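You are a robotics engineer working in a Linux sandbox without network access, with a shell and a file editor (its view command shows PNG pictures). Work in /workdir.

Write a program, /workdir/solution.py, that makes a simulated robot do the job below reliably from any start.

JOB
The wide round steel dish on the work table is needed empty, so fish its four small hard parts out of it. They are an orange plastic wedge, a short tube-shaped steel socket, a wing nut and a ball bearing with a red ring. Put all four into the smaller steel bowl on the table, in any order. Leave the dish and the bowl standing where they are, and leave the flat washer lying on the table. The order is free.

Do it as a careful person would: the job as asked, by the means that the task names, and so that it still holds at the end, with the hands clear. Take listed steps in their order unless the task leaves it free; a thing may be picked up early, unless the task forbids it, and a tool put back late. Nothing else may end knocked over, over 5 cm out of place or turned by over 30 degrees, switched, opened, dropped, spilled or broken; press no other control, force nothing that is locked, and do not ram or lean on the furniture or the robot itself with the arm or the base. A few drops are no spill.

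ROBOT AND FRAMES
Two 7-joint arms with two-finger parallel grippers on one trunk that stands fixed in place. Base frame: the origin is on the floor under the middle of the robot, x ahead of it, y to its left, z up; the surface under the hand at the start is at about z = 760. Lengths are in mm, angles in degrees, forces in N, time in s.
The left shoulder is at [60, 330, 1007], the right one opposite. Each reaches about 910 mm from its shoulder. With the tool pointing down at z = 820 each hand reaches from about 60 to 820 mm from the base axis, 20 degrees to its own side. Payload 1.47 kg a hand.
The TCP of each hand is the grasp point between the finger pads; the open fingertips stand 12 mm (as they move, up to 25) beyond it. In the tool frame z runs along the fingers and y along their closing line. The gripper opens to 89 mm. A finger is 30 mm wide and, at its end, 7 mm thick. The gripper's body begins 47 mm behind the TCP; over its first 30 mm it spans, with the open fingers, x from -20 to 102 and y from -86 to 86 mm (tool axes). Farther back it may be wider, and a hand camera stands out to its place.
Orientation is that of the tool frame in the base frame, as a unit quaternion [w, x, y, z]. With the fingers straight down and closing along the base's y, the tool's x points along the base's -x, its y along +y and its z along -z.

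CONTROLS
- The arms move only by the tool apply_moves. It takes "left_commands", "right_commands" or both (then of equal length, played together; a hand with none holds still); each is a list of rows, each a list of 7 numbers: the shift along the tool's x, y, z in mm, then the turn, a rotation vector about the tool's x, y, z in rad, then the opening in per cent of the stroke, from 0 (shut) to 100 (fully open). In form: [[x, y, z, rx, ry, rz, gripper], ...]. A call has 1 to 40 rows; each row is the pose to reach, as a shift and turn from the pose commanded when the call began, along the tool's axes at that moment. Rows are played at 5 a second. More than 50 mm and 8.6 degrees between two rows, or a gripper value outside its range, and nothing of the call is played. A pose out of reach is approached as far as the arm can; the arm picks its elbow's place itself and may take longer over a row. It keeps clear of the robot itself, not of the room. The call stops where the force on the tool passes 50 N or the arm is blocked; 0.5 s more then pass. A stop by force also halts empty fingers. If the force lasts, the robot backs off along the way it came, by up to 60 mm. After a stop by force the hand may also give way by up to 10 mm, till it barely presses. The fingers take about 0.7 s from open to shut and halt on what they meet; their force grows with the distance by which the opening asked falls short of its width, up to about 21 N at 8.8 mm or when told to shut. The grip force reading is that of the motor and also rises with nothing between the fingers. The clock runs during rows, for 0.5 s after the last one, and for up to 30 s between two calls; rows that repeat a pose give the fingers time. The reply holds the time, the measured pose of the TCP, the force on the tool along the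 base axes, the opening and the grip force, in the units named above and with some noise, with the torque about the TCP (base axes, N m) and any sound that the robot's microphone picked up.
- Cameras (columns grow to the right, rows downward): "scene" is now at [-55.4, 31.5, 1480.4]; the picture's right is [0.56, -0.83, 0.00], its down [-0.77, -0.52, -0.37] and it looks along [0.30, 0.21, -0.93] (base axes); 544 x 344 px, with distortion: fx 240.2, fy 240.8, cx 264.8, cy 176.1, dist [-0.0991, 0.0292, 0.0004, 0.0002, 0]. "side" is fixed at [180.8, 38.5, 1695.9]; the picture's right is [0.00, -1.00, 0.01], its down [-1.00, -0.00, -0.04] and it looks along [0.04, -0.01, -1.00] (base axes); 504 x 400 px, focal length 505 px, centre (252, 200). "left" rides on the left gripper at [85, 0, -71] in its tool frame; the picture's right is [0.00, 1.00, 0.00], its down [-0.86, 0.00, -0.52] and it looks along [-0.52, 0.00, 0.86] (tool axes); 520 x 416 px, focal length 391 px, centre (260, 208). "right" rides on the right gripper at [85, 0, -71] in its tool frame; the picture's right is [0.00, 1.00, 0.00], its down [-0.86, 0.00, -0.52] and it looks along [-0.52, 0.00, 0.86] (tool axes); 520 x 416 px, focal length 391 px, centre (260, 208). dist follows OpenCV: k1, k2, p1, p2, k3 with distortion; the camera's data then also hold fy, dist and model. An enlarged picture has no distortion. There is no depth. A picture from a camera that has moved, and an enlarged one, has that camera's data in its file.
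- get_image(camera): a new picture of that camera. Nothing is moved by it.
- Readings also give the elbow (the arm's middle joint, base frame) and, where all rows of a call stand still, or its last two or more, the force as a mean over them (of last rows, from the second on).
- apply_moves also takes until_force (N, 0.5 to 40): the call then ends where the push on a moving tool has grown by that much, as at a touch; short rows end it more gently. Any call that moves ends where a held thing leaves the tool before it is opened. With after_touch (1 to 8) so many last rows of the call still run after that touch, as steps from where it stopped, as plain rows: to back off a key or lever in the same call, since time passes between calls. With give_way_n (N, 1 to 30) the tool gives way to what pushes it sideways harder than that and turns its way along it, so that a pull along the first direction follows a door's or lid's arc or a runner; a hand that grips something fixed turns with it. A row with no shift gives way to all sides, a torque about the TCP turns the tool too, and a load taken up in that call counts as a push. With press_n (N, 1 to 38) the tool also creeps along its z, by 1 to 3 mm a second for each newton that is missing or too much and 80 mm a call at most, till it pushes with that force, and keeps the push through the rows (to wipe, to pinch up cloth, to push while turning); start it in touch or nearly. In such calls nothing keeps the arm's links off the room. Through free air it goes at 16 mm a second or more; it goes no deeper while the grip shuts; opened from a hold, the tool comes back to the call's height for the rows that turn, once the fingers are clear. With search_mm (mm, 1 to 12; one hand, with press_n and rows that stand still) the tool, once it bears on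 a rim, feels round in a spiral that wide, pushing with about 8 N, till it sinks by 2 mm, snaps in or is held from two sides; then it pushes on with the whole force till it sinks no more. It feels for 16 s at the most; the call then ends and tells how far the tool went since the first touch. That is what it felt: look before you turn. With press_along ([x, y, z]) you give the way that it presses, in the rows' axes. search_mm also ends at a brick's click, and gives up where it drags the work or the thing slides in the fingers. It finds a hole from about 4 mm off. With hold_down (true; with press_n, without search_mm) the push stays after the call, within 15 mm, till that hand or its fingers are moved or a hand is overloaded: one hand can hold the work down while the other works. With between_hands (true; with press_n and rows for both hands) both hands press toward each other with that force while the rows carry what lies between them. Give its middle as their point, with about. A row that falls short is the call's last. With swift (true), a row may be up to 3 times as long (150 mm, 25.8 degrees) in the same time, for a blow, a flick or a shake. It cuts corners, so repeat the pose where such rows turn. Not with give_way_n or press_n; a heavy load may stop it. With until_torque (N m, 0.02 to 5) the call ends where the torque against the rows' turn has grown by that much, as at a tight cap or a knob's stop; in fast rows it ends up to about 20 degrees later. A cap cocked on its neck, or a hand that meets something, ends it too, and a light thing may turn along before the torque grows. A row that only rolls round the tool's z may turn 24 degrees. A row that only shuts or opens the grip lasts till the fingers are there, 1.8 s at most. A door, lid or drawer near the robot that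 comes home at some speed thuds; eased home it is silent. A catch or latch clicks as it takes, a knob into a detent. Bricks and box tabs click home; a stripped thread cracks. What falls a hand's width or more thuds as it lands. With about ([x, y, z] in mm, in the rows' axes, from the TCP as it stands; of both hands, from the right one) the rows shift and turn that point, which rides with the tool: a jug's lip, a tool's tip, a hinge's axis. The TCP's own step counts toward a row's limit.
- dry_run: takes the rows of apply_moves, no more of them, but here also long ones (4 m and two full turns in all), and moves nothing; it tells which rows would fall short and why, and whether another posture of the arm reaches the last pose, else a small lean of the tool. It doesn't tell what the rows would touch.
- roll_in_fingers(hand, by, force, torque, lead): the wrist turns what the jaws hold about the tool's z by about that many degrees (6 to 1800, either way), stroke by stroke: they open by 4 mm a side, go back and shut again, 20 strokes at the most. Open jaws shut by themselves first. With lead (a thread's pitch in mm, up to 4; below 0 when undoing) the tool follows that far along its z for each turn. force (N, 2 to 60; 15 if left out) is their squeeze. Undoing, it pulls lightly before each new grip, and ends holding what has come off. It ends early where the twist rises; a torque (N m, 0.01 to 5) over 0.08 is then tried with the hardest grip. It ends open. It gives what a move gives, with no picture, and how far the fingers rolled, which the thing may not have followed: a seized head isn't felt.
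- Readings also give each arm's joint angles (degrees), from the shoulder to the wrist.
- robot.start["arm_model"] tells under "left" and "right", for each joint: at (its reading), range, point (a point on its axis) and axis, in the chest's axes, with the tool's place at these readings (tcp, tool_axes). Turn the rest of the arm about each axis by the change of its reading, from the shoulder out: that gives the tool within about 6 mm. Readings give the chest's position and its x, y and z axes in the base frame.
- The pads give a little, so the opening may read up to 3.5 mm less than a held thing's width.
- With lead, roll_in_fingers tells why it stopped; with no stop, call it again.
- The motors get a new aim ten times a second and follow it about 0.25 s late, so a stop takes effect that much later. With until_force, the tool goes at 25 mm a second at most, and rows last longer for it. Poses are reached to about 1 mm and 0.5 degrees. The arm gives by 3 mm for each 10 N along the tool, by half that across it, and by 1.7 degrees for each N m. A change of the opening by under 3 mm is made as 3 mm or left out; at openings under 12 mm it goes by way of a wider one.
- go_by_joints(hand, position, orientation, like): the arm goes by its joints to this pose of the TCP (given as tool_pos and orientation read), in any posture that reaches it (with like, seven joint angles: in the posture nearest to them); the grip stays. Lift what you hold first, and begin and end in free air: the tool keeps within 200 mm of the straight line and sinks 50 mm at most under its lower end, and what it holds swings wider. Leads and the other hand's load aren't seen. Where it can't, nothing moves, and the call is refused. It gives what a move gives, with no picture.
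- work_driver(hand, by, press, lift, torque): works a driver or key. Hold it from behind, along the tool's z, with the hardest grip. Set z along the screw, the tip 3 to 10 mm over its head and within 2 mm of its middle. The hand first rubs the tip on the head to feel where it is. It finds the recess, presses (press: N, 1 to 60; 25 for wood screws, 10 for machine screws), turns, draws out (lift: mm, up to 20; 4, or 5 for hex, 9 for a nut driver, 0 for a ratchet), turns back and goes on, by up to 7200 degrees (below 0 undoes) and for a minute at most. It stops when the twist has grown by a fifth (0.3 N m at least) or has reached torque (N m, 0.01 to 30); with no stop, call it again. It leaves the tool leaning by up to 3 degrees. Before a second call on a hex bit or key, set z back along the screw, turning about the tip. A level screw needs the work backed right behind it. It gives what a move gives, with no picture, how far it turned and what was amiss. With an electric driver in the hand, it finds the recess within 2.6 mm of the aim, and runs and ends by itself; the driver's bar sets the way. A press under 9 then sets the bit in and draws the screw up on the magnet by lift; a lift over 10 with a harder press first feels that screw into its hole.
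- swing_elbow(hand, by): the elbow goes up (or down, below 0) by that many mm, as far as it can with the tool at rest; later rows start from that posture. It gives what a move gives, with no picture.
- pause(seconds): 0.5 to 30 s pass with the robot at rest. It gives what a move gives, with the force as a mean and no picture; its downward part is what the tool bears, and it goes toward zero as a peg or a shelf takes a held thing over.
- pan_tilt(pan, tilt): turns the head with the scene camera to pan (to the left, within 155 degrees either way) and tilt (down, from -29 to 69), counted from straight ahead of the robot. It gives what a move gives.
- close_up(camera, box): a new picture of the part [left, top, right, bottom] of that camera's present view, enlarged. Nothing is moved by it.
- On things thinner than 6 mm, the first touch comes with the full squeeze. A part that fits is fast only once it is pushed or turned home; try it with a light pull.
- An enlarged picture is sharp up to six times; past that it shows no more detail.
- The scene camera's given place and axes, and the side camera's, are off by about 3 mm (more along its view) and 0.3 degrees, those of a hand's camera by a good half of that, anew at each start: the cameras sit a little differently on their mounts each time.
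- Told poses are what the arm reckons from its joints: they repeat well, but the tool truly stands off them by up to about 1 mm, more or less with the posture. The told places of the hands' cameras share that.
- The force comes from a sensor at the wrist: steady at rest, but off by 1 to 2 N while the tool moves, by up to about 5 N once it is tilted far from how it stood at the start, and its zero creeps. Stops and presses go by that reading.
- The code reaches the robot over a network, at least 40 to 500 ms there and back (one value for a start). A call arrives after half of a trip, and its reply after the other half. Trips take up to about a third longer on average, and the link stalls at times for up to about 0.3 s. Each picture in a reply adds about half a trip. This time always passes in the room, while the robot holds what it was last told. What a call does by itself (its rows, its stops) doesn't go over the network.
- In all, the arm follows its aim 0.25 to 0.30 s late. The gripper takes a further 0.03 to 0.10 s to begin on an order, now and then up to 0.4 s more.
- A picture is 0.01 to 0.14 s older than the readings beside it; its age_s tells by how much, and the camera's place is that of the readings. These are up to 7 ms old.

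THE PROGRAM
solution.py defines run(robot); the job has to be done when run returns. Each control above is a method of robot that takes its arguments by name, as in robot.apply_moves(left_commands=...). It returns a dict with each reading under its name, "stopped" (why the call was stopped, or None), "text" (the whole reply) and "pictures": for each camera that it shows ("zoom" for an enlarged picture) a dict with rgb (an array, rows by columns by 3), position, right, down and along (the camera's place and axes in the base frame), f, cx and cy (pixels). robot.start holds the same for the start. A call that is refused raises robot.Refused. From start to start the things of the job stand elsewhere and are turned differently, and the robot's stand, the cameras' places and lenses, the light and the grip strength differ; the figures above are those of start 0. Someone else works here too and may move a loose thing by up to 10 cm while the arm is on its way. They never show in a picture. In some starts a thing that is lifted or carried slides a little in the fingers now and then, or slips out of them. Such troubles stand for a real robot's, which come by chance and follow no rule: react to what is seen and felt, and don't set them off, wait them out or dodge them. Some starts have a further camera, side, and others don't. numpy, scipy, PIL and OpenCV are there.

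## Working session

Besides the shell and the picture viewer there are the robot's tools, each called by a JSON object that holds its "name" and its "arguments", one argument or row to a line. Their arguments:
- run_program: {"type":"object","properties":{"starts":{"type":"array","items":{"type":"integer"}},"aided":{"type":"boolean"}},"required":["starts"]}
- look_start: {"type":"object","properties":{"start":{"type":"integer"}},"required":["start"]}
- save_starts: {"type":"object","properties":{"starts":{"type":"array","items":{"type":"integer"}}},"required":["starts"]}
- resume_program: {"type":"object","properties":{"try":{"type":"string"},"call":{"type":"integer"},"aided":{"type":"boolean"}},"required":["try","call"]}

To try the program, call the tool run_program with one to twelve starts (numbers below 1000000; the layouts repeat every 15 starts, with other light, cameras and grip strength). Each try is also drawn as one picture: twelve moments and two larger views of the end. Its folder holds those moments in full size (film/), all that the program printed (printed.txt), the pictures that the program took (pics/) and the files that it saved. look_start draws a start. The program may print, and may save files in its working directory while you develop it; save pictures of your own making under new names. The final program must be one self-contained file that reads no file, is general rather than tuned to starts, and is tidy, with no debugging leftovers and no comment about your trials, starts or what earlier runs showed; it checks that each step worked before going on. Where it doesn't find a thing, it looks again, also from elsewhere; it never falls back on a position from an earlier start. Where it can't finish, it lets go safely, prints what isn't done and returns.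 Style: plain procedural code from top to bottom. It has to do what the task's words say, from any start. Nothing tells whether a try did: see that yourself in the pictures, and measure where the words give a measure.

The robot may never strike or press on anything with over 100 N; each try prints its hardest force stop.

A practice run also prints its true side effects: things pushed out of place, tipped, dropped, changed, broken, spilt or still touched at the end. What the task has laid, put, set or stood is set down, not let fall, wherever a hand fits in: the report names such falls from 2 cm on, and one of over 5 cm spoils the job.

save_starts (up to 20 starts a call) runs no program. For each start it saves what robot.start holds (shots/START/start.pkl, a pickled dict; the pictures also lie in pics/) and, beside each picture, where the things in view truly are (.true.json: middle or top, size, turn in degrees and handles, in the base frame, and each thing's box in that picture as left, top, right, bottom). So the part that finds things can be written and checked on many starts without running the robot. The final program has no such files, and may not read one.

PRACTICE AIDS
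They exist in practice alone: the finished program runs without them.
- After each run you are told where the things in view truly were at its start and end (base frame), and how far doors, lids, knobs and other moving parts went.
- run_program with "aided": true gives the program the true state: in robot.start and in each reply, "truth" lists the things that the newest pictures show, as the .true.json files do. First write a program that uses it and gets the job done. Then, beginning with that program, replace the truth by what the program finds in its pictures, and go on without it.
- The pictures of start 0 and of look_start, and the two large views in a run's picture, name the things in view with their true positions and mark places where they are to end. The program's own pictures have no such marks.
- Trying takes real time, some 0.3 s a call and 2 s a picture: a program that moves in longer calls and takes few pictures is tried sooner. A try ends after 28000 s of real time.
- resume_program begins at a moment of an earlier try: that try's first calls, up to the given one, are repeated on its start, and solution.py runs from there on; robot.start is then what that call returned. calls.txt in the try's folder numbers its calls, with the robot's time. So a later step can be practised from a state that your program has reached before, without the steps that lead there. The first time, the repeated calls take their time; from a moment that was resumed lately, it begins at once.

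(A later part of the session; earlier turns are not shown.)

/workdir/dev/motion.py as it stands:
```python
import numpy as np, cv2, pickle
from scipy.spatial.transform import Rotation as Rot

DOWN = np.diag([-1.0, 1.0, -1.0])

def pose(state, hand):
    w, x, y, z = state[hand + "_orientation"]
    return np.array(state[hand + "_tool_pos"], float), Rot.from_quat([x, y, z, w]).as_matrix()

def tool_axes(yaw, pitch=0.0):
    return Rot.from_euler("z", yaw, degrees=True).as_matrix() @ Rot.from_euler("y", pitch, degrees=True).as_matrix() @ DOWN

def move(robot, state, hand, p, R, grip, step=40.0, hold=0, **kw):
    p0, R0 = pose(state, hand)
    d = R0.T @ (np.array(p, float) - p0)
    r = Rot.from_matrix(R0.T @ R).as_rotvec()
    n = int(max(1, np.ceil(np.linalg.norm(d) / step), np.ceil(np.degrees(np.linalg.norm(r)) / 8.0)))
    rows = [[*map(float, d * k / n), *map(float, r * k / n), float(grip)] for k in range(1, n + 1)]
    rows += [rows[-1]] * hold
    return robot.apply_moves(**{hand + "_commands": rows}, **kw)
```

View /workdir/view/g.png

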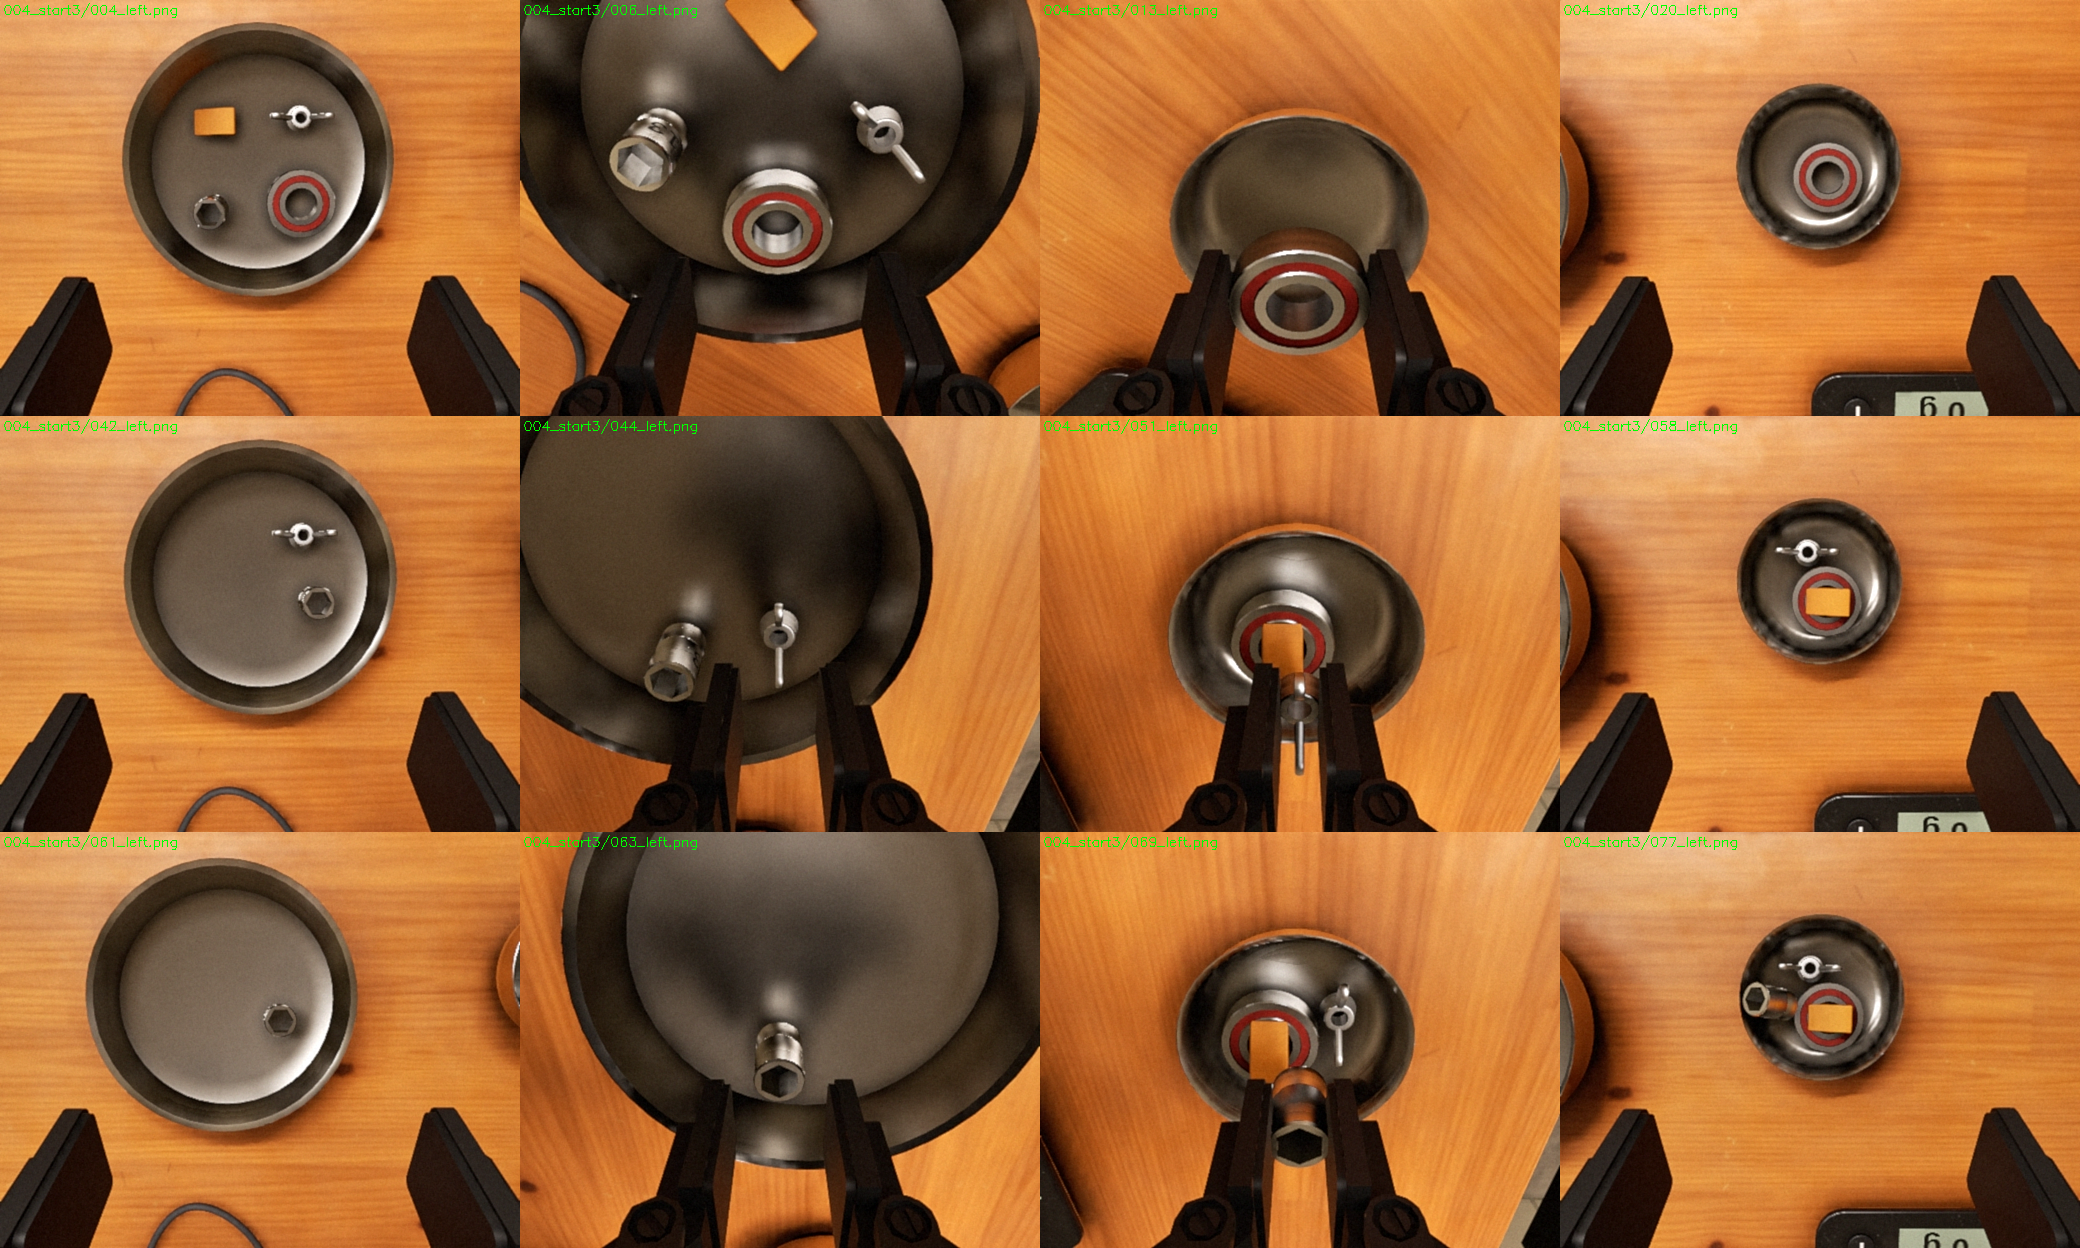

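```bash
cd /workdir
cat dev/motion.py > solution.py; cat >> solution.py <<'E'

def reach(gap):
    return float(np.interp(gap, [0, 8, 16, 25, 36, 49, 62, 89], [24.4, 25, 25.5, 25.3, 24.4, 23, 20.5, 12.2]))

def quat(R):
    x, y, z, w = Rot.from_matrix(R).as_quat()
    return [float(w), float(x), float(y), float(z)]

def proj(pic, P):
    d = np.asarray(P, float) - pic["position"]
    return np.array([pic["cx"] + pic["f"] * (d @ pic["right"]) / (d @ pic["along"]), pic["cy"] + pic["f"] * (d @ pic["down"]) / (d @ pic["along"])])

def run(robot):
    S = {"s": robot.start}
    T = {}
    LOG = []
    def note(tag, r):
        if "right_tool_pos" in r: S["s"] = r
        for t in r.get("truth", []):
            if "size" not in t: continue
            o = T.get(t["name"])
            if o and t["name"] != S.get("held") and (np.linalg.norm(np.subtract(o["centre"], t["centre"])) > 5):
                print("  MOVED", tag, t["name"], o["centre"], "->", t["centre"], t["yaw"], t["tilt"], "tcp", S["s"][hand + "_tool_pos"], S["s"]["clock"])
            T[t["name"]] = t
        if r.get("stopped") and "as was asked" not in r["stopped"]: print("  STOP", tag, r["stopped"], r[hand + "_tool_pos"], r["clock"])
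        for k in r:
            if "sound" in k or "hear" in k or "reach" in k or "micro" in k: print("  NOTE", tag, k, r[k])
        if r.get("pictures"): LOG.append(dict(tag=tag, pictures=r["pictures"], truth=dict(T), state={k: v for k, v in S["s"].items() if k not in ("pictures", "truth")}, hand=hand))
        return r
    hand = "right"
    note("start", robot.start)
    C = lambda n: np.array(T[n]["centre"])
    if "sorting dish" not in T:
        T["sorting dish"] = dict(centre=list(C("wing nut") + [28, -26, 0]))
    far = lambda y: max(abs(np.hypot(C(n)[0] - 60, C(n)[1] - y) - 450) for n in ("sorting dish", "magnetic parts bowl"))
    hand = "right" if far(-330) < far(330) else "left"
    other = "left" if hand == "right" else "right"
    side = -1 if hand == "right" else 1
    def go(tag, p, R, g, **kw):
        return note(tag, move(robot, S["s"], hand, p, R, g, **kw))
    def byj(h, p, yaw, pitch):
        sd = -1 if h == "right" else 1
        j1 = -sd * np.degrees(np.arctan2(p[1] - sd * 330, p[0] - 60))
        note("joints", robot.go_by_joints(hand=h, position=[float(v) for v in p], orientation=quat(tool_axes(yaw, pitch)), like=[float(j1), 0, 0, 110, 0, 70, float(j1 - 180 + sd * yaw)]))
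    byj(other, [330, -side * 470, 1100], -side * 90, 0)
    byj(hand, [400, side * 200, 1080], side * 90, 0)
    print(hand, S["s"]["clock"], S["s"][hand + "_joint angles"], S["s"][other + "_joint angles"])
    def look(tag, xy, h=1040, zoom=1.5):
        R = tool_axes(side * 90, 25)
        go(tag, np.array([xy[0], xy[1], h]) - R @ [85, 0, -71], R, 100)
        r = note(tag, robot.get_image(camera=hand))
        u, v = proj(r["pictures"][hand], [xy[0], xy[1], 780])
        w, hh = 260 / zoom, 208 / zoom
        v = max(v, hh)
        note(tag + "_zoom", robot.close_up(camera=hand, box=[int(u - w), int(v - hh), int(u + w), int(v + hh)]))
    # name, width, tip height, offset along pad, spot angle, spot radius
    plan = [("ball bearing", 42, 3, 6), ("wing nut", 12.4, 3, 0), ("socket", 17, 20, 0), ("printed wedge", 16, 1, 0)]
    fold = lambda yaw: side * ((side * yaw - 20) % 180 + 20)
    u0 = None
    for name, width, tip, shift in plan:
        for attempt in range(3):
            look("dish", C("sorting dish"), zoom=2)
            c = C(name)
            yaw = fold(45 if name in ("ball bearing",) else -45 if name == "socket" else T[name]["yaw"])
            R = tool_axes(yaw)
            g = (width + 11) / 0.888
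            q = c - shift * R[:, 0]
            go("hover", [q[0], q[1], 815 + reach(width)], R, g, hold=2)
            note("hover", robot.get_image(camera=hand))
            if np.linalg.norm(C(name) - c) > 3: continue
            foot = T[name]["foot_top_z"][0]
            z = foot + (tip if T[name]["tilt"] < 20 else 2) + reach(width)
            r = go("down", [q[0], q[1], z], R, g, step=5, until_force=4)
            S["held"] = name
            r = go("shut", [q[0], q[1], z], R, 0, hold=1)
            gap0 = r[hand + "_finger_gap"]
            zc = z - foot + 812
            r = go("lift", [q[0], q[1], zc], R, 0, step=15)
            b = C("magnetic parts bowl")
            if name == "ball bearing": u0 = side * 110.0
            ang, rad, dyaw = {"ball bearing": (180, 7, 0), "wing nut": (30, 20, 90), "socket": (-55, 25, 0), "printed wedge": (180, 13, 0)}[name]
            R2 = tool_axes(u0 if name == "ball bearing" else fold(u0 + ang + dyaw))
            if not r["stopped"]:
                r = go("carry", [b[0], b[1], zc], R2, 0, step=25)
            note("carry", robot.get_image(camera=hand))
            p, Rn = pose(r, hand)
            slid = Rn.T @ (C(name) - p) - R.T @ (c - [q[0], q[1], z])
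            if np.linalg.norm(slid) > 2.5 or abs(gap0 - r[hand + "_finger_gap"]) > 0.5: print("   SLID", name, gap0, r[hand + "_finger_gap"], np.round(slid, 1), T[name]["yaw"], T[name]["tilt"])
            b = C("magnetic parts bowl")
            o = b[:2] + rad * np.array([np.cos(np.radians(u0 + ang)), np.sin(np.radians(u0 + ang))])
            if not r["stopped"] and r[hand + "_finger_gap"] > 5:
                r = go("over", [o[0], o[1], zc], R2, 0)
            if r["stopped"] or r[hand + "_finger_gap"] < 5:
                S["held"] = None
                print("   LOST", name, gap0, r[hand + "_finger_gap"], r[hand + "_tool_pos"])
                note("lost", robot.pause(seconds=2))
                look("lost", r[hand + "_tool_pos"], zoom=2)
                print("   lost at", T[name]["centre"], T[name]["yaw"], T[name]["tilt"])
                if np.linalg.norm(C(name)[:2] - b[:2]) < 40: break
                continue
            r = go("set", [o[0], o[1], z - foot + 769], R2, 0, step=4, until_force=2)
            p = r[hand + "_tool_pos"]
            go("open", p, R2, (width + 5) / 0.888, hold=1)
            go("up", [p[0], p[1], 860], R2, (width + 5) / 0.888, step=15)
            S["held"] = None
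            print(name, gap0, "set at", round(p[2] - z + foot - 771, 1), end="; ")
            T.pop(name)
            break
    look("bowl", C("magnetic parts bowl"), zoom=3)
    print({n[0]: (list(map(int, C(n[0]) - C("magnetic parts bowl"))), T[n[0]]["tilt"]) for n in plan if n[0] in T}, S["s"][hand + "_joint angles"])
    look("dish", C("sorting dish"), zoom=2)
    pickle.dump(LOG, open("log.pkl", "wb"))
E
```

```text
(no output)
```

{"name": "run_program", "arguments": {
  "starts": [2,4,5,6,7,8,9,10],
  "aided": true
}}

```text
start 2: the program ran to its end; ended at 121 s after 78 calls; force stops 0; side effects: none; picture: runs/005_start2/film.png
truly, at the start (base frame, mm): printed wedge middle [344.0, -281.0, 775.0], turned -90.0 degrees; magnetic parts bowl middle [310.0, 129.0, 777.0], turned -139.0 degrees; socket middle [398.0, -282.0, 785.0], turned -90.0 degrees; wing nut middle [342.0, -228.0, 781.0], turned -90.0 degrees; ball bearing middle [394.0, -228.0, 777.0], turned -90.0 degrees; open key middle [518.0, -270.0, 820.0], slid to -0.0 (shut 0.0, open 3.0); mode switch middle [520.0, -376.0, 823.0], slid to 0.0 (shut 0.0, open 16.0); close key middle [518.0, -303.0, 820.0], slid to -0.0 (shut 0.0, open 3.0); driver power switch middle [562.0, -376.0, 823.0], slid to 0.0 (shut 0.0, open 16.0); sorting dish middle [370.0, -254.0, 781.0], turned -90.0 degrees; cycle key middle [518.0, -336.0, 820.0], slid to -0.0 (shut 0.0, open 3.0); motor plug middle [611.0, 90.0, 768.0], turned -90.0 degrees; steel base plate middle [523.0, -522.0, 766.0], turned -90.0 degrees; motor lead middle [692.0, -56.0, 763.0]; wooden test cylinder middle [680.0, -255.0, 815.0], turned -90.0 degrees; claw driver middle [540.0, -330.0, 788.0], turned -90.0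 degrees
truly, at the end (base frame, mm): printed wedge middle [315.0, 141.0, 787.0], turned -110.0 degrees; magnetic parts bowl middle [310.0, 128.0, 777.0], turned -138.0 degrees; socket middle [286.0, 121.0, 785.0], turned 136.0 degrees; wing nut middle [313.0, 108.0, 781.0], turned -167.0 degrees; ball bearing middle [315.0, 141.0, 777.0], turned -69.0 degrees; sorting dish middle [370.0, -254.0, 781.0], turned -90.0 degrees; close key middle [518.0, -303.0, 820.0], slid to -0.0 (shut 0.0, open 3.0); open key middle [518.0, -270.0, 820.0], slid to -0.0 (shut 0.0, open 3.0); cycle key middle [518.0, -336.0, 820.0], slid to -0.0 (shut 0.0, open 3.0); mode switch middle [520.0, -376.0, 823.0], slid to 0.0 (shut 0.0, open 16.0); claw driver middle [540.0, -330.0, 788.0], turned -90.0 degrees; driver power switch middle [562.0, -376.0, 823.0], slid to 0.0 (shut 0.0, open 16.0); washer middle [330.0, -474.0, 761.0], turned -90.0 degrees; steel base plate middle [523.0, -522.0, 766.0], turned -90.0 degrees; wooden test cylinder middle [680.0, -255.0, 815.0], turned -90.0 degrees; driver mains cord middle [766.0, -273.0, 917.0]
truly, parts that move: open key slides from 0 (shut) to 3 (open) mm: -0 at the start, -0 to -0 on the way, -0 at the end; mode switch slides from 0 (shut) to 16 (open) mm: 0 at the start, 0 to 0 on the way, 0 at the end; close key slides from 0 (shut) to 3 (open) mm: -0 at the start, -0 to -0 on the way, -0 at the end; driver power switch slides from 0 (shut) to 16 (open) mm: 0 at the start, 0 to 0 on the way, 0 at the end; cycle key slides from 0 (shut) to 3 (open) mm: -0 at the start, -0 to -0 on the way, -0 at the end; kitchen scale tare button slides from 0 (shut) to 2 (open) mm: -0 at the start, -0 to -0 on the way, -0 at the end
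right 8.0 [20.6, -22.1, 0.4, 120.2, 0.0, 82.0, -69.0] [-26.2, -33.1, -0.9, 125.1, -0.4, 88.0, -116.8]
ball bearing 42.0 set at 0.2;   STOP carry stopped in row 11 (right hand): the held thing left the tool; the commanded pose is now the measured one [320.2, 16.4, 840.0] 44.4
   SLID wing nut 12.3 0.0 [-22.8  39.2  51.9] -135.0 0
   LOST wing nut 12.3 0.0 [320.2, 16.4, 840.0]
   lost at [324.0, -29.0, 770.0] -135.0 0
wing nut 12.3 set at 8.8; socket 16.8 set at 2.2; printed wedge 16.0 set at 12.0; {'ball bearing': ([5, 13, 0], 0), 'wing nut': ([3, -20, 4], 0), 'socket': ([-24, -7, 8], 0), 'printed wedge': ([5, 13, 10], 0)} [49.9, -7.6, 5.2, 137.2, 27.5, 32.5, -56.0]

start 4: the program ran to its end; ended at 92 s after 64 calls; force stops 0; side effects: none; picture: runs/005_start4/film.png
truly, at the start (base frame, mm): printed wedge middle [382.0, -107.0, 775.0], turned -90.0 degrees; magnetic parts bowl middle [407.0, 96.0, 777.0], turned -89.0 degrees; socket middle [436.0, -108.0, 785.0], turned -90.0 degrees; wing nut middle [380.0, -54.0, 781.0], turned -90.0 degrees; ball bearing middle [432.0, -54.0, 777.0], turned -90.0 degrees; open key middle [518.0, -270.0, 820.0], slid to -0.0 (shut 0.0, open 3.0); close key middle [518.0, -303.0, 820.0], slid to -0.0 (shut 0.0, open 3.0); cycle key middle [518.0, -336.0, 820.0], slid to -0.0 (shut 0.0, open 3.0); mode switch middle [520.0, -376.0, 823.0], slid to 0.0 (shut 0.0, open 16.0); washer middle [368.0, -300.0, 761.0], turned -90.0 degrees; claw driver middle [540.0, -330.0, 788.0], turned -90.0 degrees; driver power switch middle [562.0, -376.0, 823.0], slid to 0.0 (shut 0.0, open 16.0); sorting dish middle [408.0, -80.0, 781.0], turned -90.0 degrees; kitchen scale tare button middle [514.0, 215.0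, 779.0], slid to -0.0 (shut 0.0, open 2.0); wooden test cylinder middle [680.0, -255.0, 815.0], turned -90.0 degrees; driver mains cord middle [765.0, -273.0, 917.0]
truly, at the end (base frame, mm): printed wedge middle [413.0, 85.0, 787.0], turned -70.0 degrees; magnetic parts bowl middle [408.0, 98.0, 777.0], turned -92.0 degrees; socket middle [424.0, 117.0, 785.0], turned 171.0 degrees; wing nut middle [394.0, 110.0, 781.0], turned -133.0 degrees; ball bearing middle [412.0, 85.0, 777.0], turned -29.0 degrees; sorting dish middle [408.0, -78.0, 781.0], turned -91.0 degrees; open key middle [518.0, -270.0, 820.0], slid to -0.0 (shut 0.0, open 3.0); motor plug middle [611.0, 90.0, 768.0], turned -90.0 degrees; kitchen scale tare button middle [514.0, 215.0, 779.0], slid to -0.0 (shut 0.0, open 2.0); close key middle [518.0, -303.0, 820.0], slid to -0.0 (shut 0.0, open 3.0); washer middle [368.0, -300.0, 761.0], turned -90.0 degrees; motor lead middle [692.0, -56.0, 763.0]; cycle key middle [518.0, -336.0, 820.0], slid to -0.0 (shut 0.0, open 3.0); claw driver middle [540.0, -330.0, 788.0], turned -90.0 degrees; wooden test cylinder middle [680.0, -255.0, 815.0], turned -90.0 degrees; steel base plate middle [523.0, -522.0, 766.0], turned -90.0 degrees
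truly, parts that move: open key slides from 0 (shut) to 3 (open) mm: -0 at the start, -0 to -0 on the way, -0 at the end; close key slides from 0 (shut) to 3 (open) mm: -0 at the start, -0 to -0 on the way, -0 at the end; cycle key slides from 0 (shut) to 3 (open) mm: -0 at the start, -0 to -0 on the way, -0 at the end; mode switch slides from 0 (shut) to 16 (open) mm: 0 at the start, 0 to 0 on the way, 0 at the end; driver power switch slides from 0 (shut) to 16 (open) mm: 0 at the start, 0 to 0 on the way, 0 at the end; kitchen scale tare button slides from 0 (shut) to 2 (open) mm: -0 at the start, -0 to -0 on the way, -0 at the end
left 5.3 [21.0, -22.4, -0.1, 120.5, 0.0, 81.8, -69.0] [-26.1, -33.3, -0.9, 125.2, -0.5, 88.1, -116.8]
ball bearing 42.0 set at -0.2; wing nut 12.4 set at 8.9; socket 16.8 set at 0.1; printed wedge 16.0 set at 12.5; {'ball bearing': ([4, -13, 0], 0), 'wing nut': ([-14, 12, 4], 0), 'socket': ([16, 19, 8], 0), 'printed wedge': ([5, -13, 10], 0)} [27.5, -18.1, -9.8, 143.9, 27.8, 49.3, -89.6]

start 5: the program ran to its end; ended at 112 s after 64 calls; force stops 0; side effects: none; picture: runs/005_start5/film.png
truly, at the start (base frame, mm): printed wedge middle [394.0, -242.0, 775.0], turned -90.0 degrees; magnetic parts bowl middle [382.0, 197.0, 777.0], turned 4.0 degrees; socket middle [448.0, -243.0, 785.0], turned -90.0 degrees; wing nut middle [392.0, -189.0, 781.0], turned -90.0 degrees; ball bearing middle [444.0, -189.0, 777.0], turned -90.0 degrees; close key middle [568.0, -353.0, 820.0], slid to -0.0 (shut 0.0, open 3.0); cycle key middle [568.0, -386.0, 820.0], slid to -0.0 (shut 0.0, open 3.0); mode switch middle [570.0, -426.0, 823.0], slid to 0.0 (shut 0.0, open 16.0); open key middle [568.0, -320.0, 820.0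], slid to -0.0 (shut 0.0, open 3.0); driver power switch middle [612.0, -426.0, 823.0], slid to 0.0 (shut 0.0, open 16.0); claw driver middle [590.0, -380.0, 788.0], turned -90.0 degrees; washer middle [380.0, -435.0, 761.0], turned -90.0 degrees; kitchen scale tare button middle [564.0, 165.0, 779.0], slid to -0.0 (shut 0.0, open 2.0); sorting dish middle [420.0, -215.0, 781.0], turned -90.0 degrees; motor plug middle [661.0, 40.0, 768.0], turned -90.0 degrees; wooden test cylinder middle [730.0, -305.0, 815.0], turned -90.0 degrees
truly, at the end (base frame, mm): printed wedge middle [387.0, 209.0, 787.0], turned -110.0 degrees; magnetic parts bowl middle [382.0, 196.0, 777.0], turned 4.0 degrees; socket middle [359.0, 190.0, 785.0], turned 135.0 degrees; wing nut middle [387.0, 177.0, 781.0], turned -170.0 degrees; ball bearing middle [386.0, 213.0, 777.0], turned -67.0 degrees; sorting dish middle [420.0, -215.0, 781.0], turned -90.0 degrees; open key middle [568.0, -320.0, 820.0], slid to -0.0 (shut 0.0, open 3.0); washer middle [380.0, -435.0, 761.0], turned -90.0 degrees; claw driver middle [590.0, -380.0, 788.0], turned -90.0 degrees; wooden test cylinder middle [730.0, -305.0, 815.0], turned -90.0 degrees; steel base plate middle [573.0, -572.0, 766.0], turned -90.0 degrees; motor lead middle [742.0, -106.0, 763.0]; driver mains cord middle [816.0, -323.0, 917.0]; motor plug middle [661.0, 40.0, 768.0], turned -90.0 degrees
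truly, parts that move: close key slides from 0 (shut) to 3 (open) mm: -0 at the start, -0 to -0 on the way, -0 at the end; cycle key slides from 0 (shut) to 3 (open) mm: -0 at the start, -0 to -0 on the way, -0 at the end; mode switch slides from 0 (shut) to 16 (open) mm: 0 at the start, 0 to 0 on the way, 0 at the end; open key slides from 0 (shut) to 3 (open) mm: -0 at the start, -0 to -0 on the way, -0 at the end; driver power switch slides from 0 (shut) to 16 (open) mm: 0 at the start, 0 to 0 on the way, 0 at the end; kitchen scale tare button slides from 0 (shut) to 2 (open) mm: -0 at the start, -0 to -0 on the way, -0 at the end
right 7.4 [19.3, -22.1, 1.4, 120.1, 0.6, 82.0, -69.6] [-26.0, -33.2, -0.8, 125.1, -0.6, 88.1, -116.7]
ball bearing 42.0 set at 0.4; wing nut 12.3 set at 8.5;    SLID socket 16.7 16.7 [-0.7 -0.7  3. ] 135.0 0
socket 16.7 set at 2.8; printed wedge 16.1 set at 12.0; {'ball bearing': ([4, 17, 0], 0), 'wing nut': ([5, -19, 4], 0), 'socket': ([-23, -6, 8], 0), 'printed wedge': ([5, 13, 10], 0)} [40.2, 10.1, 12.9, 116.8, 22.5, 35.0, -53.9]

start 6: the program ran to its end; ended at 116 s after 64 calls; force stops 0; side effects: none; picture: runs/005_start6/film.png
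truly, at the start (base frame, mm): printed wedge middle [394.0, -267.0, 775.0], turned -90.0 degrees; magnetic parts bowl middle [369.0, 59.0, 777.0], turned -89.0 degrees; socket middle [448.0, -268.0, 785.0], turned -90.0 degrees; wing nut middle [392.0, -214.0, 781.0], turned -90.0 degrees; ball bearing middle [444.0, -214.0, 777.0], turned -90.0 degrees; mode switch middle [570.0, -376.0, 823.0], slid to 0.0 (shut 0.0, open 16.0); cycle key middle [568.0, -336.0, 820.0], slid to -0.0 (shut 0.0, open 3.0); driver power switch middle [612.0, -376.0, 823.0], slid to 0.0 (shut 0.0, open 16.0); washer middle [380.0, -460.0, 761.0], turned -90.0 degrees; close key middle [568.0, -303.0, 820.0], slid to -0.0 (shut 0.0, open 3.0); steel base plate middle [573.0, -522.0, 766.0], turned -90.0 degrees; claw driver middle [590.0, -330.0, 788.0], turned -90.0 degrees; open key middle [568.0, -270.0, 820.0], slid to -0.0 (shut 0.0, open 3.0); sorting dish middle [420.0, -240.0, 781.0], turned -90.0 degrees; motor plug middle [661.0, 90.0, 768.0], turned -90.0 degrees; kitchen scale tare button middle [564.0, 215.0, 779.0], slid to -0.0 (shut 0.0, open 2.0)
truly, at the end (base frame, mm): printed wedge middle [373.0, 69.0, 787.0], turned -110.0 degrees; magnetic parts bowl middle [368.0, 57.0, 777.0], turned -88.0 degrees; socket middle [344.0, 51.0, 785.0], turned 136.0 degrees; wing nut middle [373.0, 39.0, 781.0], turned -170.0 degrees; ball bearing middle [373.0, 73.0, 777.0], turned -65.0 degrees; sorting dish middle [420.0, -240.0, 781.0], turned -90.0 degrees; close key middle [568.0, -303.0, 820.0], slid to -0.0 (shut 0.0, open 3.0); open key middle [568.0, -270.0, 820.0], slid to -0.0 (shut 0.0, open 3.0); cycle key middle [568.0, -336.0, 820.0], slid to -0.0 (shut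 0.0, open 3.0); claw driver middle [590.0, -330.0, 788.0], turned -90.0 degrees; washer middle [380.0, -460.0, 761.0], turned -90.0 degrees; steel base plate middle [573.0, -522.0, 766.0], turned -90.0 degrees; wooden test cylinder middle [730.0, -255.0, 815.0], turned -90.0 degrees; driver mains cord middle [815.0, -273.0, 917.0]; motor lead middle [742.0, -56.0, 763.0]
truly, parts that move: mode switch slides from 0 (shut) to 16 (open) mm: 0 at the start, 0 to 0 on the way, 0 at the end; cycle key slides from 0 (shut) to 3 (open) mm: -0 at the start, -0 to -0 on the way, -0 at the end; driver power switch slides from 0 (shut) to 16 (open) mm: 0 at the start, 0 to 0 on the way, 0 at the end; close key slides from 0 (shut) to 3 (open) mm: -0 at the start, -0 to -0 on the way, -0 at the end; open key slides from 0 (shut) to 3 (open) mm: -0 at the start, -0 to -0 on the way, -0 at the end; kitchen scale tare button slides from 0 (shut) to 2 (open) mm: -0 at the start, -0 to -0 on the way, -0 at the end
right 8.4 [20.5, -22.0, 0.4, 120.1, 0.1, 82.2, -69.3] [-26.2, -33.0, -0.8, 124.9, -0.4, 88.3, -116.9]
ball bearing 42.0 set at 0.2; wing nut 12.5 set at 8.5; socket 17.2 set at -0.4; printed wedge 16.0 set at 11.6; {'ball bearing': ([5, 16, 0], 0), 'wing nut': ([5, -18, 4], 0), 'socket': ([-24, -6, 8], 0), 'printed wedge': ([5, 12, 10], 0)} [54.6, -10.2, -12.3, 138.8, 27.6, 37.1, -67.9]

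start 7: the program ran to its end; ended at 118 s after 92 calls; force stops 0; side effects: none; picture: runs/005_start7/film.png
truly, at the start (base frame, mm): printed wedge middle [394.0, -282.0, 775.0], turned -90.0 degrees; magnetic parts bowl middle [322.0, -41.0, 777.0], turned -129.0 degrees; socket middle [448.0, -283.0, 785.0], turned -90.0 degrees; wing nut middle [392.0, -229.0, 781.0], turned -90.0 degrees; ball bearing middle [444.0, -229.0, 777.0], turned -90.0 degrees; open key middle [568.0, -270.0, 820.0], slid to -0.0 (shut 0.0, open 3.0); sorting dish middle [420.0, -255.0, 781.0], turned -90.0 degrees; motor plug middle [661.0, 90.0, 768.0], turned -90.0 degrees; close key middle [568.0, -303.0, 820.0], slid to -0.0 (shut 0.0, open 3.0); kitchen scale tare button middle [564.0, 215.0, 779.0], slid to -0.0 (shut 0.0, open 2.0); washer middle [380.0, -475.0, 761.0], turned -90.0 degrees; motor lead middle [742.0, -56.0, 763.0]; cycle key middle [568.0, -336.0, 820.0], slid to -0.0 (shut 0.0, open 3.0); mode switch middle [570.0, -376.0, 823.0], slid to 0.0 (shut 0.0, open 16.0); claw driver middle [590.0, -330.0, 788.0], turned -90.0 degrees; wooden test cylinder middle [730.0, -255.0, 815.0], turned -90.0 degrees
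truly, at the end (base frame, mm): printed wedge middle [326.0, -30.0, 787.0], turned -110.0 degrees; magnetic parts bowl middle [322.0, -42.0, 777.0], turned -129.0 degrees; socket middle [304.0, -56.0, 781.0], turned 98.0 degrees; wing nut middle [327.0, -61.0, 776.0], turned -172.0 degrees; ball bearing middle [326.0, -29.0, 777.0], turned -65.0 degrees; sorting dish middle [420.0, -255.0, 781.0], turned -90.0 degrees; close key middle [568.0, -303.0, 820.0], slid to -0.0 (shut 0.0, open 3.0); open key middle [568.0, -270.0, 820.0], slid to -0.0 (shut 0.0, open 3.0); cycle key middle [568.0, -336.0, 820.0], slid to -0.0 (shut 0.0, open 3.0); mode switch middle [570.0, -376.0, 823.0], slid to 0.0 (shut 0.0, open 16.0); claw driver middle [590.0, -330.0, 788.0], turned -90.0 degrees; driver power switch middle [612.0, -376.0, 823.0], slid to 0.0 (shut 0.0, open 16.0); washer middle [380.0, -475.0, 761.0], turned -90.0 degrees; steel base plate middle [573.0, -522.0, 766.0], turned -90.0 degrees; wooden test cylinder middle [730.0, -255.0, 815.0], turned -90.0 degrees; driver mains cord middle [815.0, -273.0, 917.0]
truly, parts that move: open key slides from 0 (shut) to 3 (open) mm: -0 at the start, -0 to -0 on the way, -0 at the end; close key slides from 0 (shut) to 3 (open) mm: -0 at the start, -0 to -0 on the way, -0 at the end; kitchen scale tare button slides from 0 (shut) to 2 (open) mm: -0 at the start, -0 to -0 on the way, -0 at the end; cycle key slides from 0 (shut) to 3 (open) mm: -0 at the start, -0 to -0 on the way, -0 at the end; mode switch slides from 0 (shut) to 16 (open) mm: 0 at the start, 0 to 0 on the way, 0 at the end; driver power switch slides from 0 (shut) to 16 (open) mm: 0 at the start, 0 to 0 on the way, 0 at the end
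right 7.1 [20.8, -22.2, 0.2, 120.3, -0.1, 81.9, -68.8] [-25.9, -33.3, -0.9, 125.3, -0.6, 88.0, -116.6]
ball bearing 42.2 set at -0.2;   STOP carry stopped in row 7 (right hand): the held thing left the tool; the commanded pose is now the measured one [352.0, -120.6, 840.7] 37.5
   SLID wing nut 12.2 0.0 [-12.6  10.7  57.4] -127.0 114
   LOST wing nut 12.2 0.0 [352.0, -120.6, 840.7]
   lost at [350.0, -137.0, 765.0] -127.0 114
wing nut 20.4 set at 12.3;   STOP carry stopped in row 8 (right hand): the held thing left the tool; the commanded pose is now the measured one [386.2, -166.0, 857.5] 73.0
   SLID socket 17.3 0.0 [-60.1  36.4  47.2] -158.0 90
   LOST socket 17.3 0.0 [386.2, -166.0, 857.5]
   lost at [408.0, -233.0, 779.0] -158.0 90
   SLID socket 19.7 19.7 [ 4.3 -0.2  1.9] 108.0 89
socket 19.7 set at 20.8;    SLID printed wedge 16.0 16.0 [-0.6 -0.4  3.9] -110.0 3
printed wedge 16.0 set at 16.8; {'ball bearing': ([4, 13, 0], 0), 'wing nut': ([5, -19, -1], 112), 'socket': ([-18, -14, 4], 92), 'printed wedge': ([4, 12, 10], 0)} [70.4, -38.2, -37.5, 156.3, -3.2, 40.2, -51.5]

start 8: the program ran to its end; ended at 93 s after 64 calls; force stops 0; side effects: none; picture: runs/005_start8/film.png
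truly, at the start (base frame, mm): printed wedge middle [344.0, -274.0, 775.0], turned -90.0 degrees; magnetic parts bowl middle [446.0, 86.0, 777.0], turned -105.0 degrees; socket middle [398.0, -275.0, 785.0], turned -90.0 degrees; wing nut middle [342.0, -221.0, 781.0], turned -90.0 degrees; ball bearing middle [394.0, -221.0, 777.0], turned -90.0 degrees; mode switch middle [520.0, -376.0, 823.0], slid to 0.0 (shut 0.0, open 16.0); cycle key middle [518.0, -336.0, 820.0], slid to -0.0 (shut 0.0, open 3.0); driver power switch middle [562.0, -376.0, 823.0], slid to 0.0 (shut 0.0, open 16.0); washer middle [330.0, -467.0, 761.0], turned -90.0 degrees; close key middle [518.0, -303.0, 820.0], slid to -0.0 (shut 0.0, open 3.0); steel base plate middle [523.0, -522.0, 766.0], turned -90.0 degrees; motor plug middle [611.0, 90.0, 768.0], turned -90.0 degrees; kitchen scale tare button middle [514.0, 215.0, 779.0], slid to -0.0 (shut 0.0, open 2.0); claw driver middle [540.0, -330.0, 788.0], turned -90.0 degrees; open key middle [518.0, -270.0, 820.0], slid to -0.0 (shut 0.0, open 3.0); plain carton middle [732.0, -648.0, 1020.0], turned -62.0 degrees
truly, at the end (base frame, mm): printed wedge middle [450.0, 97.0, 787.0], turned -110.0 degrees; magnetic parts bowl middle [445.0, 84.0, 777.0], turned -105.0 degrees; socket middle [422.0, 79.0, 785.0], turned 149.0 degrees; wing nut middle [449.0, 64.0, 781.0], turned -171.0 degrees; ball bearing middle [449.0, 101.0, 777.0], turned -66.0 degrees; sorting dish middle [370.0, -247.0, 781.0], turned -90.0 degrees; close key middle [518.0, -303.0, 820.0], slid to -0.0 (shut 0.0, open 3.0); open key middle [518.0, -270.0, 820.0], slid to -0.0 (shut 0.0, open 3.0); cycle key middle [518.0, -336.0, 820.0], slid to -0.0 (shut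 0.0, open 3.0); claw driver middle [540.0, -330.0, 788.0], turned -90.0 degrees; washer middle [330.0, -467.0, 761.0], turned -90.0 degrees; steel base plate middle [523.0, -522.0, 766.0], turned -90.0 degrees; wooden test cylinder middle [680.0, -255.0, 815.0], turned -90.0 degrees; driver mains cord middle [765.0, -273.0, 917.0]; motor lead middle [692.0, -56.0, 763.0]; kitchen scale tare button middle [514.0, 215.0, 779.0], slid to -0.0 (shut 0.0, open 2.0)
truly, parts that move: mode switch slides from 0 (shut) to 16 (open) mm: 0 at the start, 0 to 0 on the way, 0 at the end; cycle key slides from 0 (shut) to 3 (open) mm: -0 at the start, -0 to -0 on the way, -0 at the end; driver power switch slides from 0 (shut) to 16 (open) mm: 0 at the start, 0 to 0 on the way, 0 at the end; close key slides from 0 (shut) to 3 (open) mm: -0 at the start, -0 to -0 on the way, -0 at the end; kitchen scale tare button slides from 0 (shut) to 2 (open) mm: -0 at the start, -0 to -0 on the way, -0 at the end; open key slides from 0 (shut) to 3 (open) mm: -0 at the start, -0 to -0 on the way, -0 at the end
right 7.5 [19.1, -22.3, 1.5, 120.3, 0.6, 81.9, -69.8] [-25.9, -33.0, -0.9, 125.0, -0.5, 88.3, -116.6]
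ball bearing 42.1 set at 0.3; wing nut 12.2 set at 9.0; socket 18.7 set at -0.6; printed wedge 15.8 set at 12.3; {'ball bearing': ([4, 17, 0], 0), 'wing nut': ([4, -20, 4], 0), 'socket': ([-23, -5, 8], 0), 'printed wedge': ([5, 13, 10], 0)} [14.6, 4.6, 23.8, 122.4, 27.3, 40.9, -70.9]

start 9: the program ran to its end; ended at 88 s after 64 calls; force stops 0; side effects: none; picture: runs/005_start9/film.png
truly, at the start (base frame, mm): printed wedge middle [344.0, -277.0, 775.0], turned -90.0 degrees; magnetic parts bowl middle [447.0, 17.0, 777.0], turned 71.0 degrees; socket middle [398.0, -278.0, 785.0], turned -90.0 degrees; wing nut middle [342.0, -224.0, 781.0], turned -90.0 degrees; ball bearing middle [394.0, -224.0, 777.0], turned -90.0 degrees; mode switch middle [520.0, -376.0, 823.0], slid to 0.0 (shut 0.0, open 16.0); washer middle [330.0, -470.0, 761.0], turned -90.0 degrees; cycle key middle [518.0, -336.0, 820.0], slid to -0.0 (shut 0.0, open 3.0); driver power switch middle [562.0, -376.0, 823.0], slid to 0.0 (shut 0.0, open 16.0); close key middle [518.0, -303.0, 820.0], slid to -0.0 (shut 0.0, open 3.0); open key middle [518.0, -270.0, 820.0], slid to -0.0 (shut 0.0, open 3.0); sorting dish middle [370.0, -250.0, 781.0], turned -90.0 degrees; steel base plate middle [523.0, -522.0, 766.0], turned -90.0 degrees; claw driver middle [540.0, -330.0, 788.0], turned -90.0 degrees; motor plug middle [611.0, 90.0, 768.0], turned -90.0 degrees; kitchen scale tare button middle [514.0, 215.0, 779.0], slid to -0.0 (shut 0.0, open 2.0)
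truly, at the end (base frame, mm): printed wedge middle [451.0, 28.0, 787.0], turned -110.0 degrees; magnetic parts bowl middle [446.0, 16.0, 777.0], turned 69.0 degrees; socket middle [421.0, 11.0, 785.0], turned 143.0 degrees; wing nut middle [449.0, -2.0, 781.0], turned -172.0 degrees; ball bearing middle [452.0, 33.0, 777.0], turned -68.0 degrees; sorting dish middle [370.0, -250.0, 781.0], turned -90.0 degrees; close key middle [518.0, -303.0, 820.0], slid to -0.0 (shut 0.0, open 3.0); open key middle [518.0, -270.0, 820.0], slid to -0.0 (shut 0.0, open 3.0); cycle key middle [518.0, -336.0, 820.0], slid to -0.0 (shut 0.0, open 3.0); mode switch middle [520.0, -376.0, 823.0], slid to 0.0 (shut 0.0, open 16.0); claw driver middle [540.0, -330.0, 788.0], turned -90.0 degrees; washer middle [330.0, -470.0, 761.0], turned -90.0 degrees; steel base plate middle [523.0, -522.0, 766.0], turned -90.0 degrees; wooden test cylinder middle [680.0, -255.0, 815.0], turned -90.0 degrees; driver mains cord middle [765.0, -273.0, 917.0]; motor lead middle [692.0, -56.0, 763.0]
truly, parts that move: mode switch slides from 0 (shut) to 16 (open) mm: 0 at the start, 0 to 0 on the way, 0 at the end; cycle key slides from 0 (shut) to 3 (open) mm: -0 at the start, -0 to -0 on the way, -0 at the end; driver power switch slides from 0 (shut) to 16 (open) mm: 0 at the start, 0 to 0 on the way, 0 at the end; close key slides from 0 (shut) to 3 (open) mm: -0 at the start, -0 to -0 on the way, -0 at the end; open key slides from 0 (shut) to 3 (open) mm: -0 at the start, -0 to -0 on the way, -0 at the end; kitchen scale tare button slides from 0 (shut) to 2 (open) mm: -0 at the start, -0 to -0 on the way, -0 at the end
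right 7.2 [19.8, -21.9, 0.9, 120.0, 0.2, 82.2, -69.3] [-25.9, -33.1, -1.1, 125.0, -0.5, 88.2, -116.9]
ball bearing 42.0 set at 0.0; wing nut 12.4 set at 8.7; socket 18.9 set at 0.9; printed wedge 16.0 set at 11.6; {'ball bearing': ([6, 17, 0], 0), 'wing nut': ([3, -18, 4], 0), 'socket': ([-25, -5, 8], 0), 'printed wedge': ([5, 12, 10], 0)} [15.4, -2.3, 15.1, 129.0, 31.9, 44.6, -80.4]

start 10: the program ran to its end; ended at 86 s after 69 calls; force stops 0; side effects: none; picture: runs/005_start10/film.png
truly, at the start (base frame, mm): printed wedge middle [344.0, 72.0, 775.0], turned -90.0 degrees; magnetic parts bowl middle [361.0, 290.0, 777.0], turned -105.0 degrees; socket middle [398.0, 71.0, 785.0], turned -90.0 degrees; wing nut middle [342.0, 125.0, 781.0], turned -90.0 degrees; ball bearing middle [394.0, 125.0, 777.0], turned -90.0 degrees; sorting dish middle [370.0, 99.0, 781.0], turned -90.0 degrees; motor plug middle [611.0, 90.0, 768.0], turned -90.0 degrees; kitchen scale tare button middle [514.0, 215.0, 779.0], slid to -0.0 (shut 0.0, open 2.0); washer middle [330.0, -121.0, 761.0], turned -90.0 degrees; kitchen scale middle [600.0, 270.0, 769.0], turned -90.0 degrees; open key middle [518.0, -270.0, 820.0], slid to -0.0 (shut 0.0, open 3.0); motor lead middle [692.0, -56.0, 763.0]; wire brush middle [700.0, 138.0, 780.0], turned 0.0 degrees; close key middle [518.0, -303.0, 820.0], slid to -0.0 (shut 0.0, open 3.0); microfibre cloth middle [721.0, 569.0, 763.0], its own corners [[556.0, 738.0, 764.0], [553.0, 415.0, 763.0], [876.0, 406.0, 764.0], [879.0, 730.0, 763.0]], 100% lying open; wooden test cylinder middle [680.0, -255.0, 815.0], turned -90.0 degrees
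truly, at the end (base frame, mm): printed wedge middle [365.0, 279.0, 787.0], turned -70.0 degrees; magnetic parts bowl middle [360.0, 291.0, 777.0], turned -105.0 degrees; socket middle [374.0, 311.0, 785.0], turned 174.0 degrees; wing nut middle [346.0, 303.0, 781.0], turned -130.0 degrees; ball bearing middle [365.0, 279.0, 777.0], turned -27.0 degrees; sorting dish middle [370.0, 101.0, 781.0], turned -91.0 degrees; kitchen scale tare button middle [514.0, 215.0, 779.0], slid to -0.0 (shut 0.0, open 2.0); motor plug middle [611.0, 90.0, 768.0], turned -90.0 degrees; kitchen scale middle [600.0, 270.0, 769.0], turned -90.0 degrees; washer middle [330.0, -121.0, 761.0], turned -90.0 degrees; mode switch middle [520.0, -376.0, 823.0], slid to 0.0 (shut 0.0, open 16.0); cycle key middle [518.0, -336.0, 820.0], slid to -0.0 (shut 0.0, open 3.0); driver power switch middle [562.0, -376.0, 823.0], slid to 0.0 (shut 0.0, open 16.0); close key middle [518.0, -303.0, 820.0], slid to -0.0 (shut 0.0, open 3.0); steel base plate middle [523.0, -522.0, 766.0], turned -90.0 degrees; open key middle [518.0, -270.0, 820.0], slid to -0.0 (shut 0.0, open 3.0)
truly, parts that move: kitchen scale tare button slides from 0 (shut) to 2 (open) mm: -0 at the start, -0 to -0 on the way, -0 at the end; open key slides from 0 (shut) to 3 (open) mm: -0 at the start, -0 to -0 on the way, -0 at the end; close key slides from 0 (shut) to 3 (open) mm: -0 at the start, -0 to -0 on the way, -0 at the end; mode switch slides from 0 (shut) to 16 (open) mm: 0 at the start, 0 to 0 on the way, 0 at the end; cycle key slides from 0 (shut) to 3 (open) mm: -0 at the start, -0 to -0 on the way, -0 at the end; driver power switch slides from 0 (shut) to 16 (open) mm: 0 at the start, 0 to 0 on the way, 0 at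 the end
left 7.4 [20.0, -22.4, 0.9, 120.4, 0.3, 81.8, -69.2] [-25.9, -33.3, -0.9, 125.2, -0.7, 88.0, -116.6]
ball bearing 41.9 set at 0.0;   MOVED hover wing nut [342.0, 127.0, 781.0] -> [372.0, 132.0, 781.0] -89.0 0 tcp [341.7, 127.3, 840.1] 30.1
wing nut 12.5 set at 8.8; socket 17.3 set at 0.1; printed wedge 16.0 set at 14.1; {'ball bearing': ([5, -12, 0], 0), 'wing nut': ([-14, 12, 4], 0), 'socket': ([14, 20, 8], 0), 'printed wedge': ([5, -12, 10], 0)} [16.2, -32.8, -31.8, 150.0, 9.1, 63.3, -104.9]
```

```bash
cd /workdir
cp solution.py dev/aided2.py
cat > dev/show.py <<'E'
import sys, pickle, cv2, numpy as np, glob
def load(pat):
    for f in sorted(glob.glob(pat)):
        for i,e in enumerate(pickle.load(open(f,'rb'))):
            e['run']=f.split('/')[1]; e['i']=i
            yield e
def montage(ims, cols, out, size=None):
    ims=[cv2.resize(i,size,interpolation=cv2.INTER_AREA) if size else i for i in ims]
    while len(ims)%cols: ims.append(np.zeros_like(ims[0]))
    cv2.imwrite(out,np.vstack([np.hstack(ims[i:i+cols]) for i in range(0,len(ims),cols)])[...,::-1])
E
python3 - <<'E'
import sys; sys.path.insert(0,'dev')
from show import *
ims=[]
seen=set()
for e in load('runs/005_*/log.pkl'):
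    if e['tag']=='lost_zoom' or (e['tag']=='dish_zoom' and e['run'] not in seen) or (e['tag']=='bowl_zoom' and e['run'][-1] in '7'):
        if e['tag']=='dish_zoom': seen.add(e['run'])
        im=e['pictures']['zoom']['rgb'].copy(); cv2.putText(im,e['run']+e['tag'],(3,14),0,0.5,(0,255,0),1); ims.append(im)
montage(ims,4,'view/g.png',(440,352))
E
```

```text
(no output)
```

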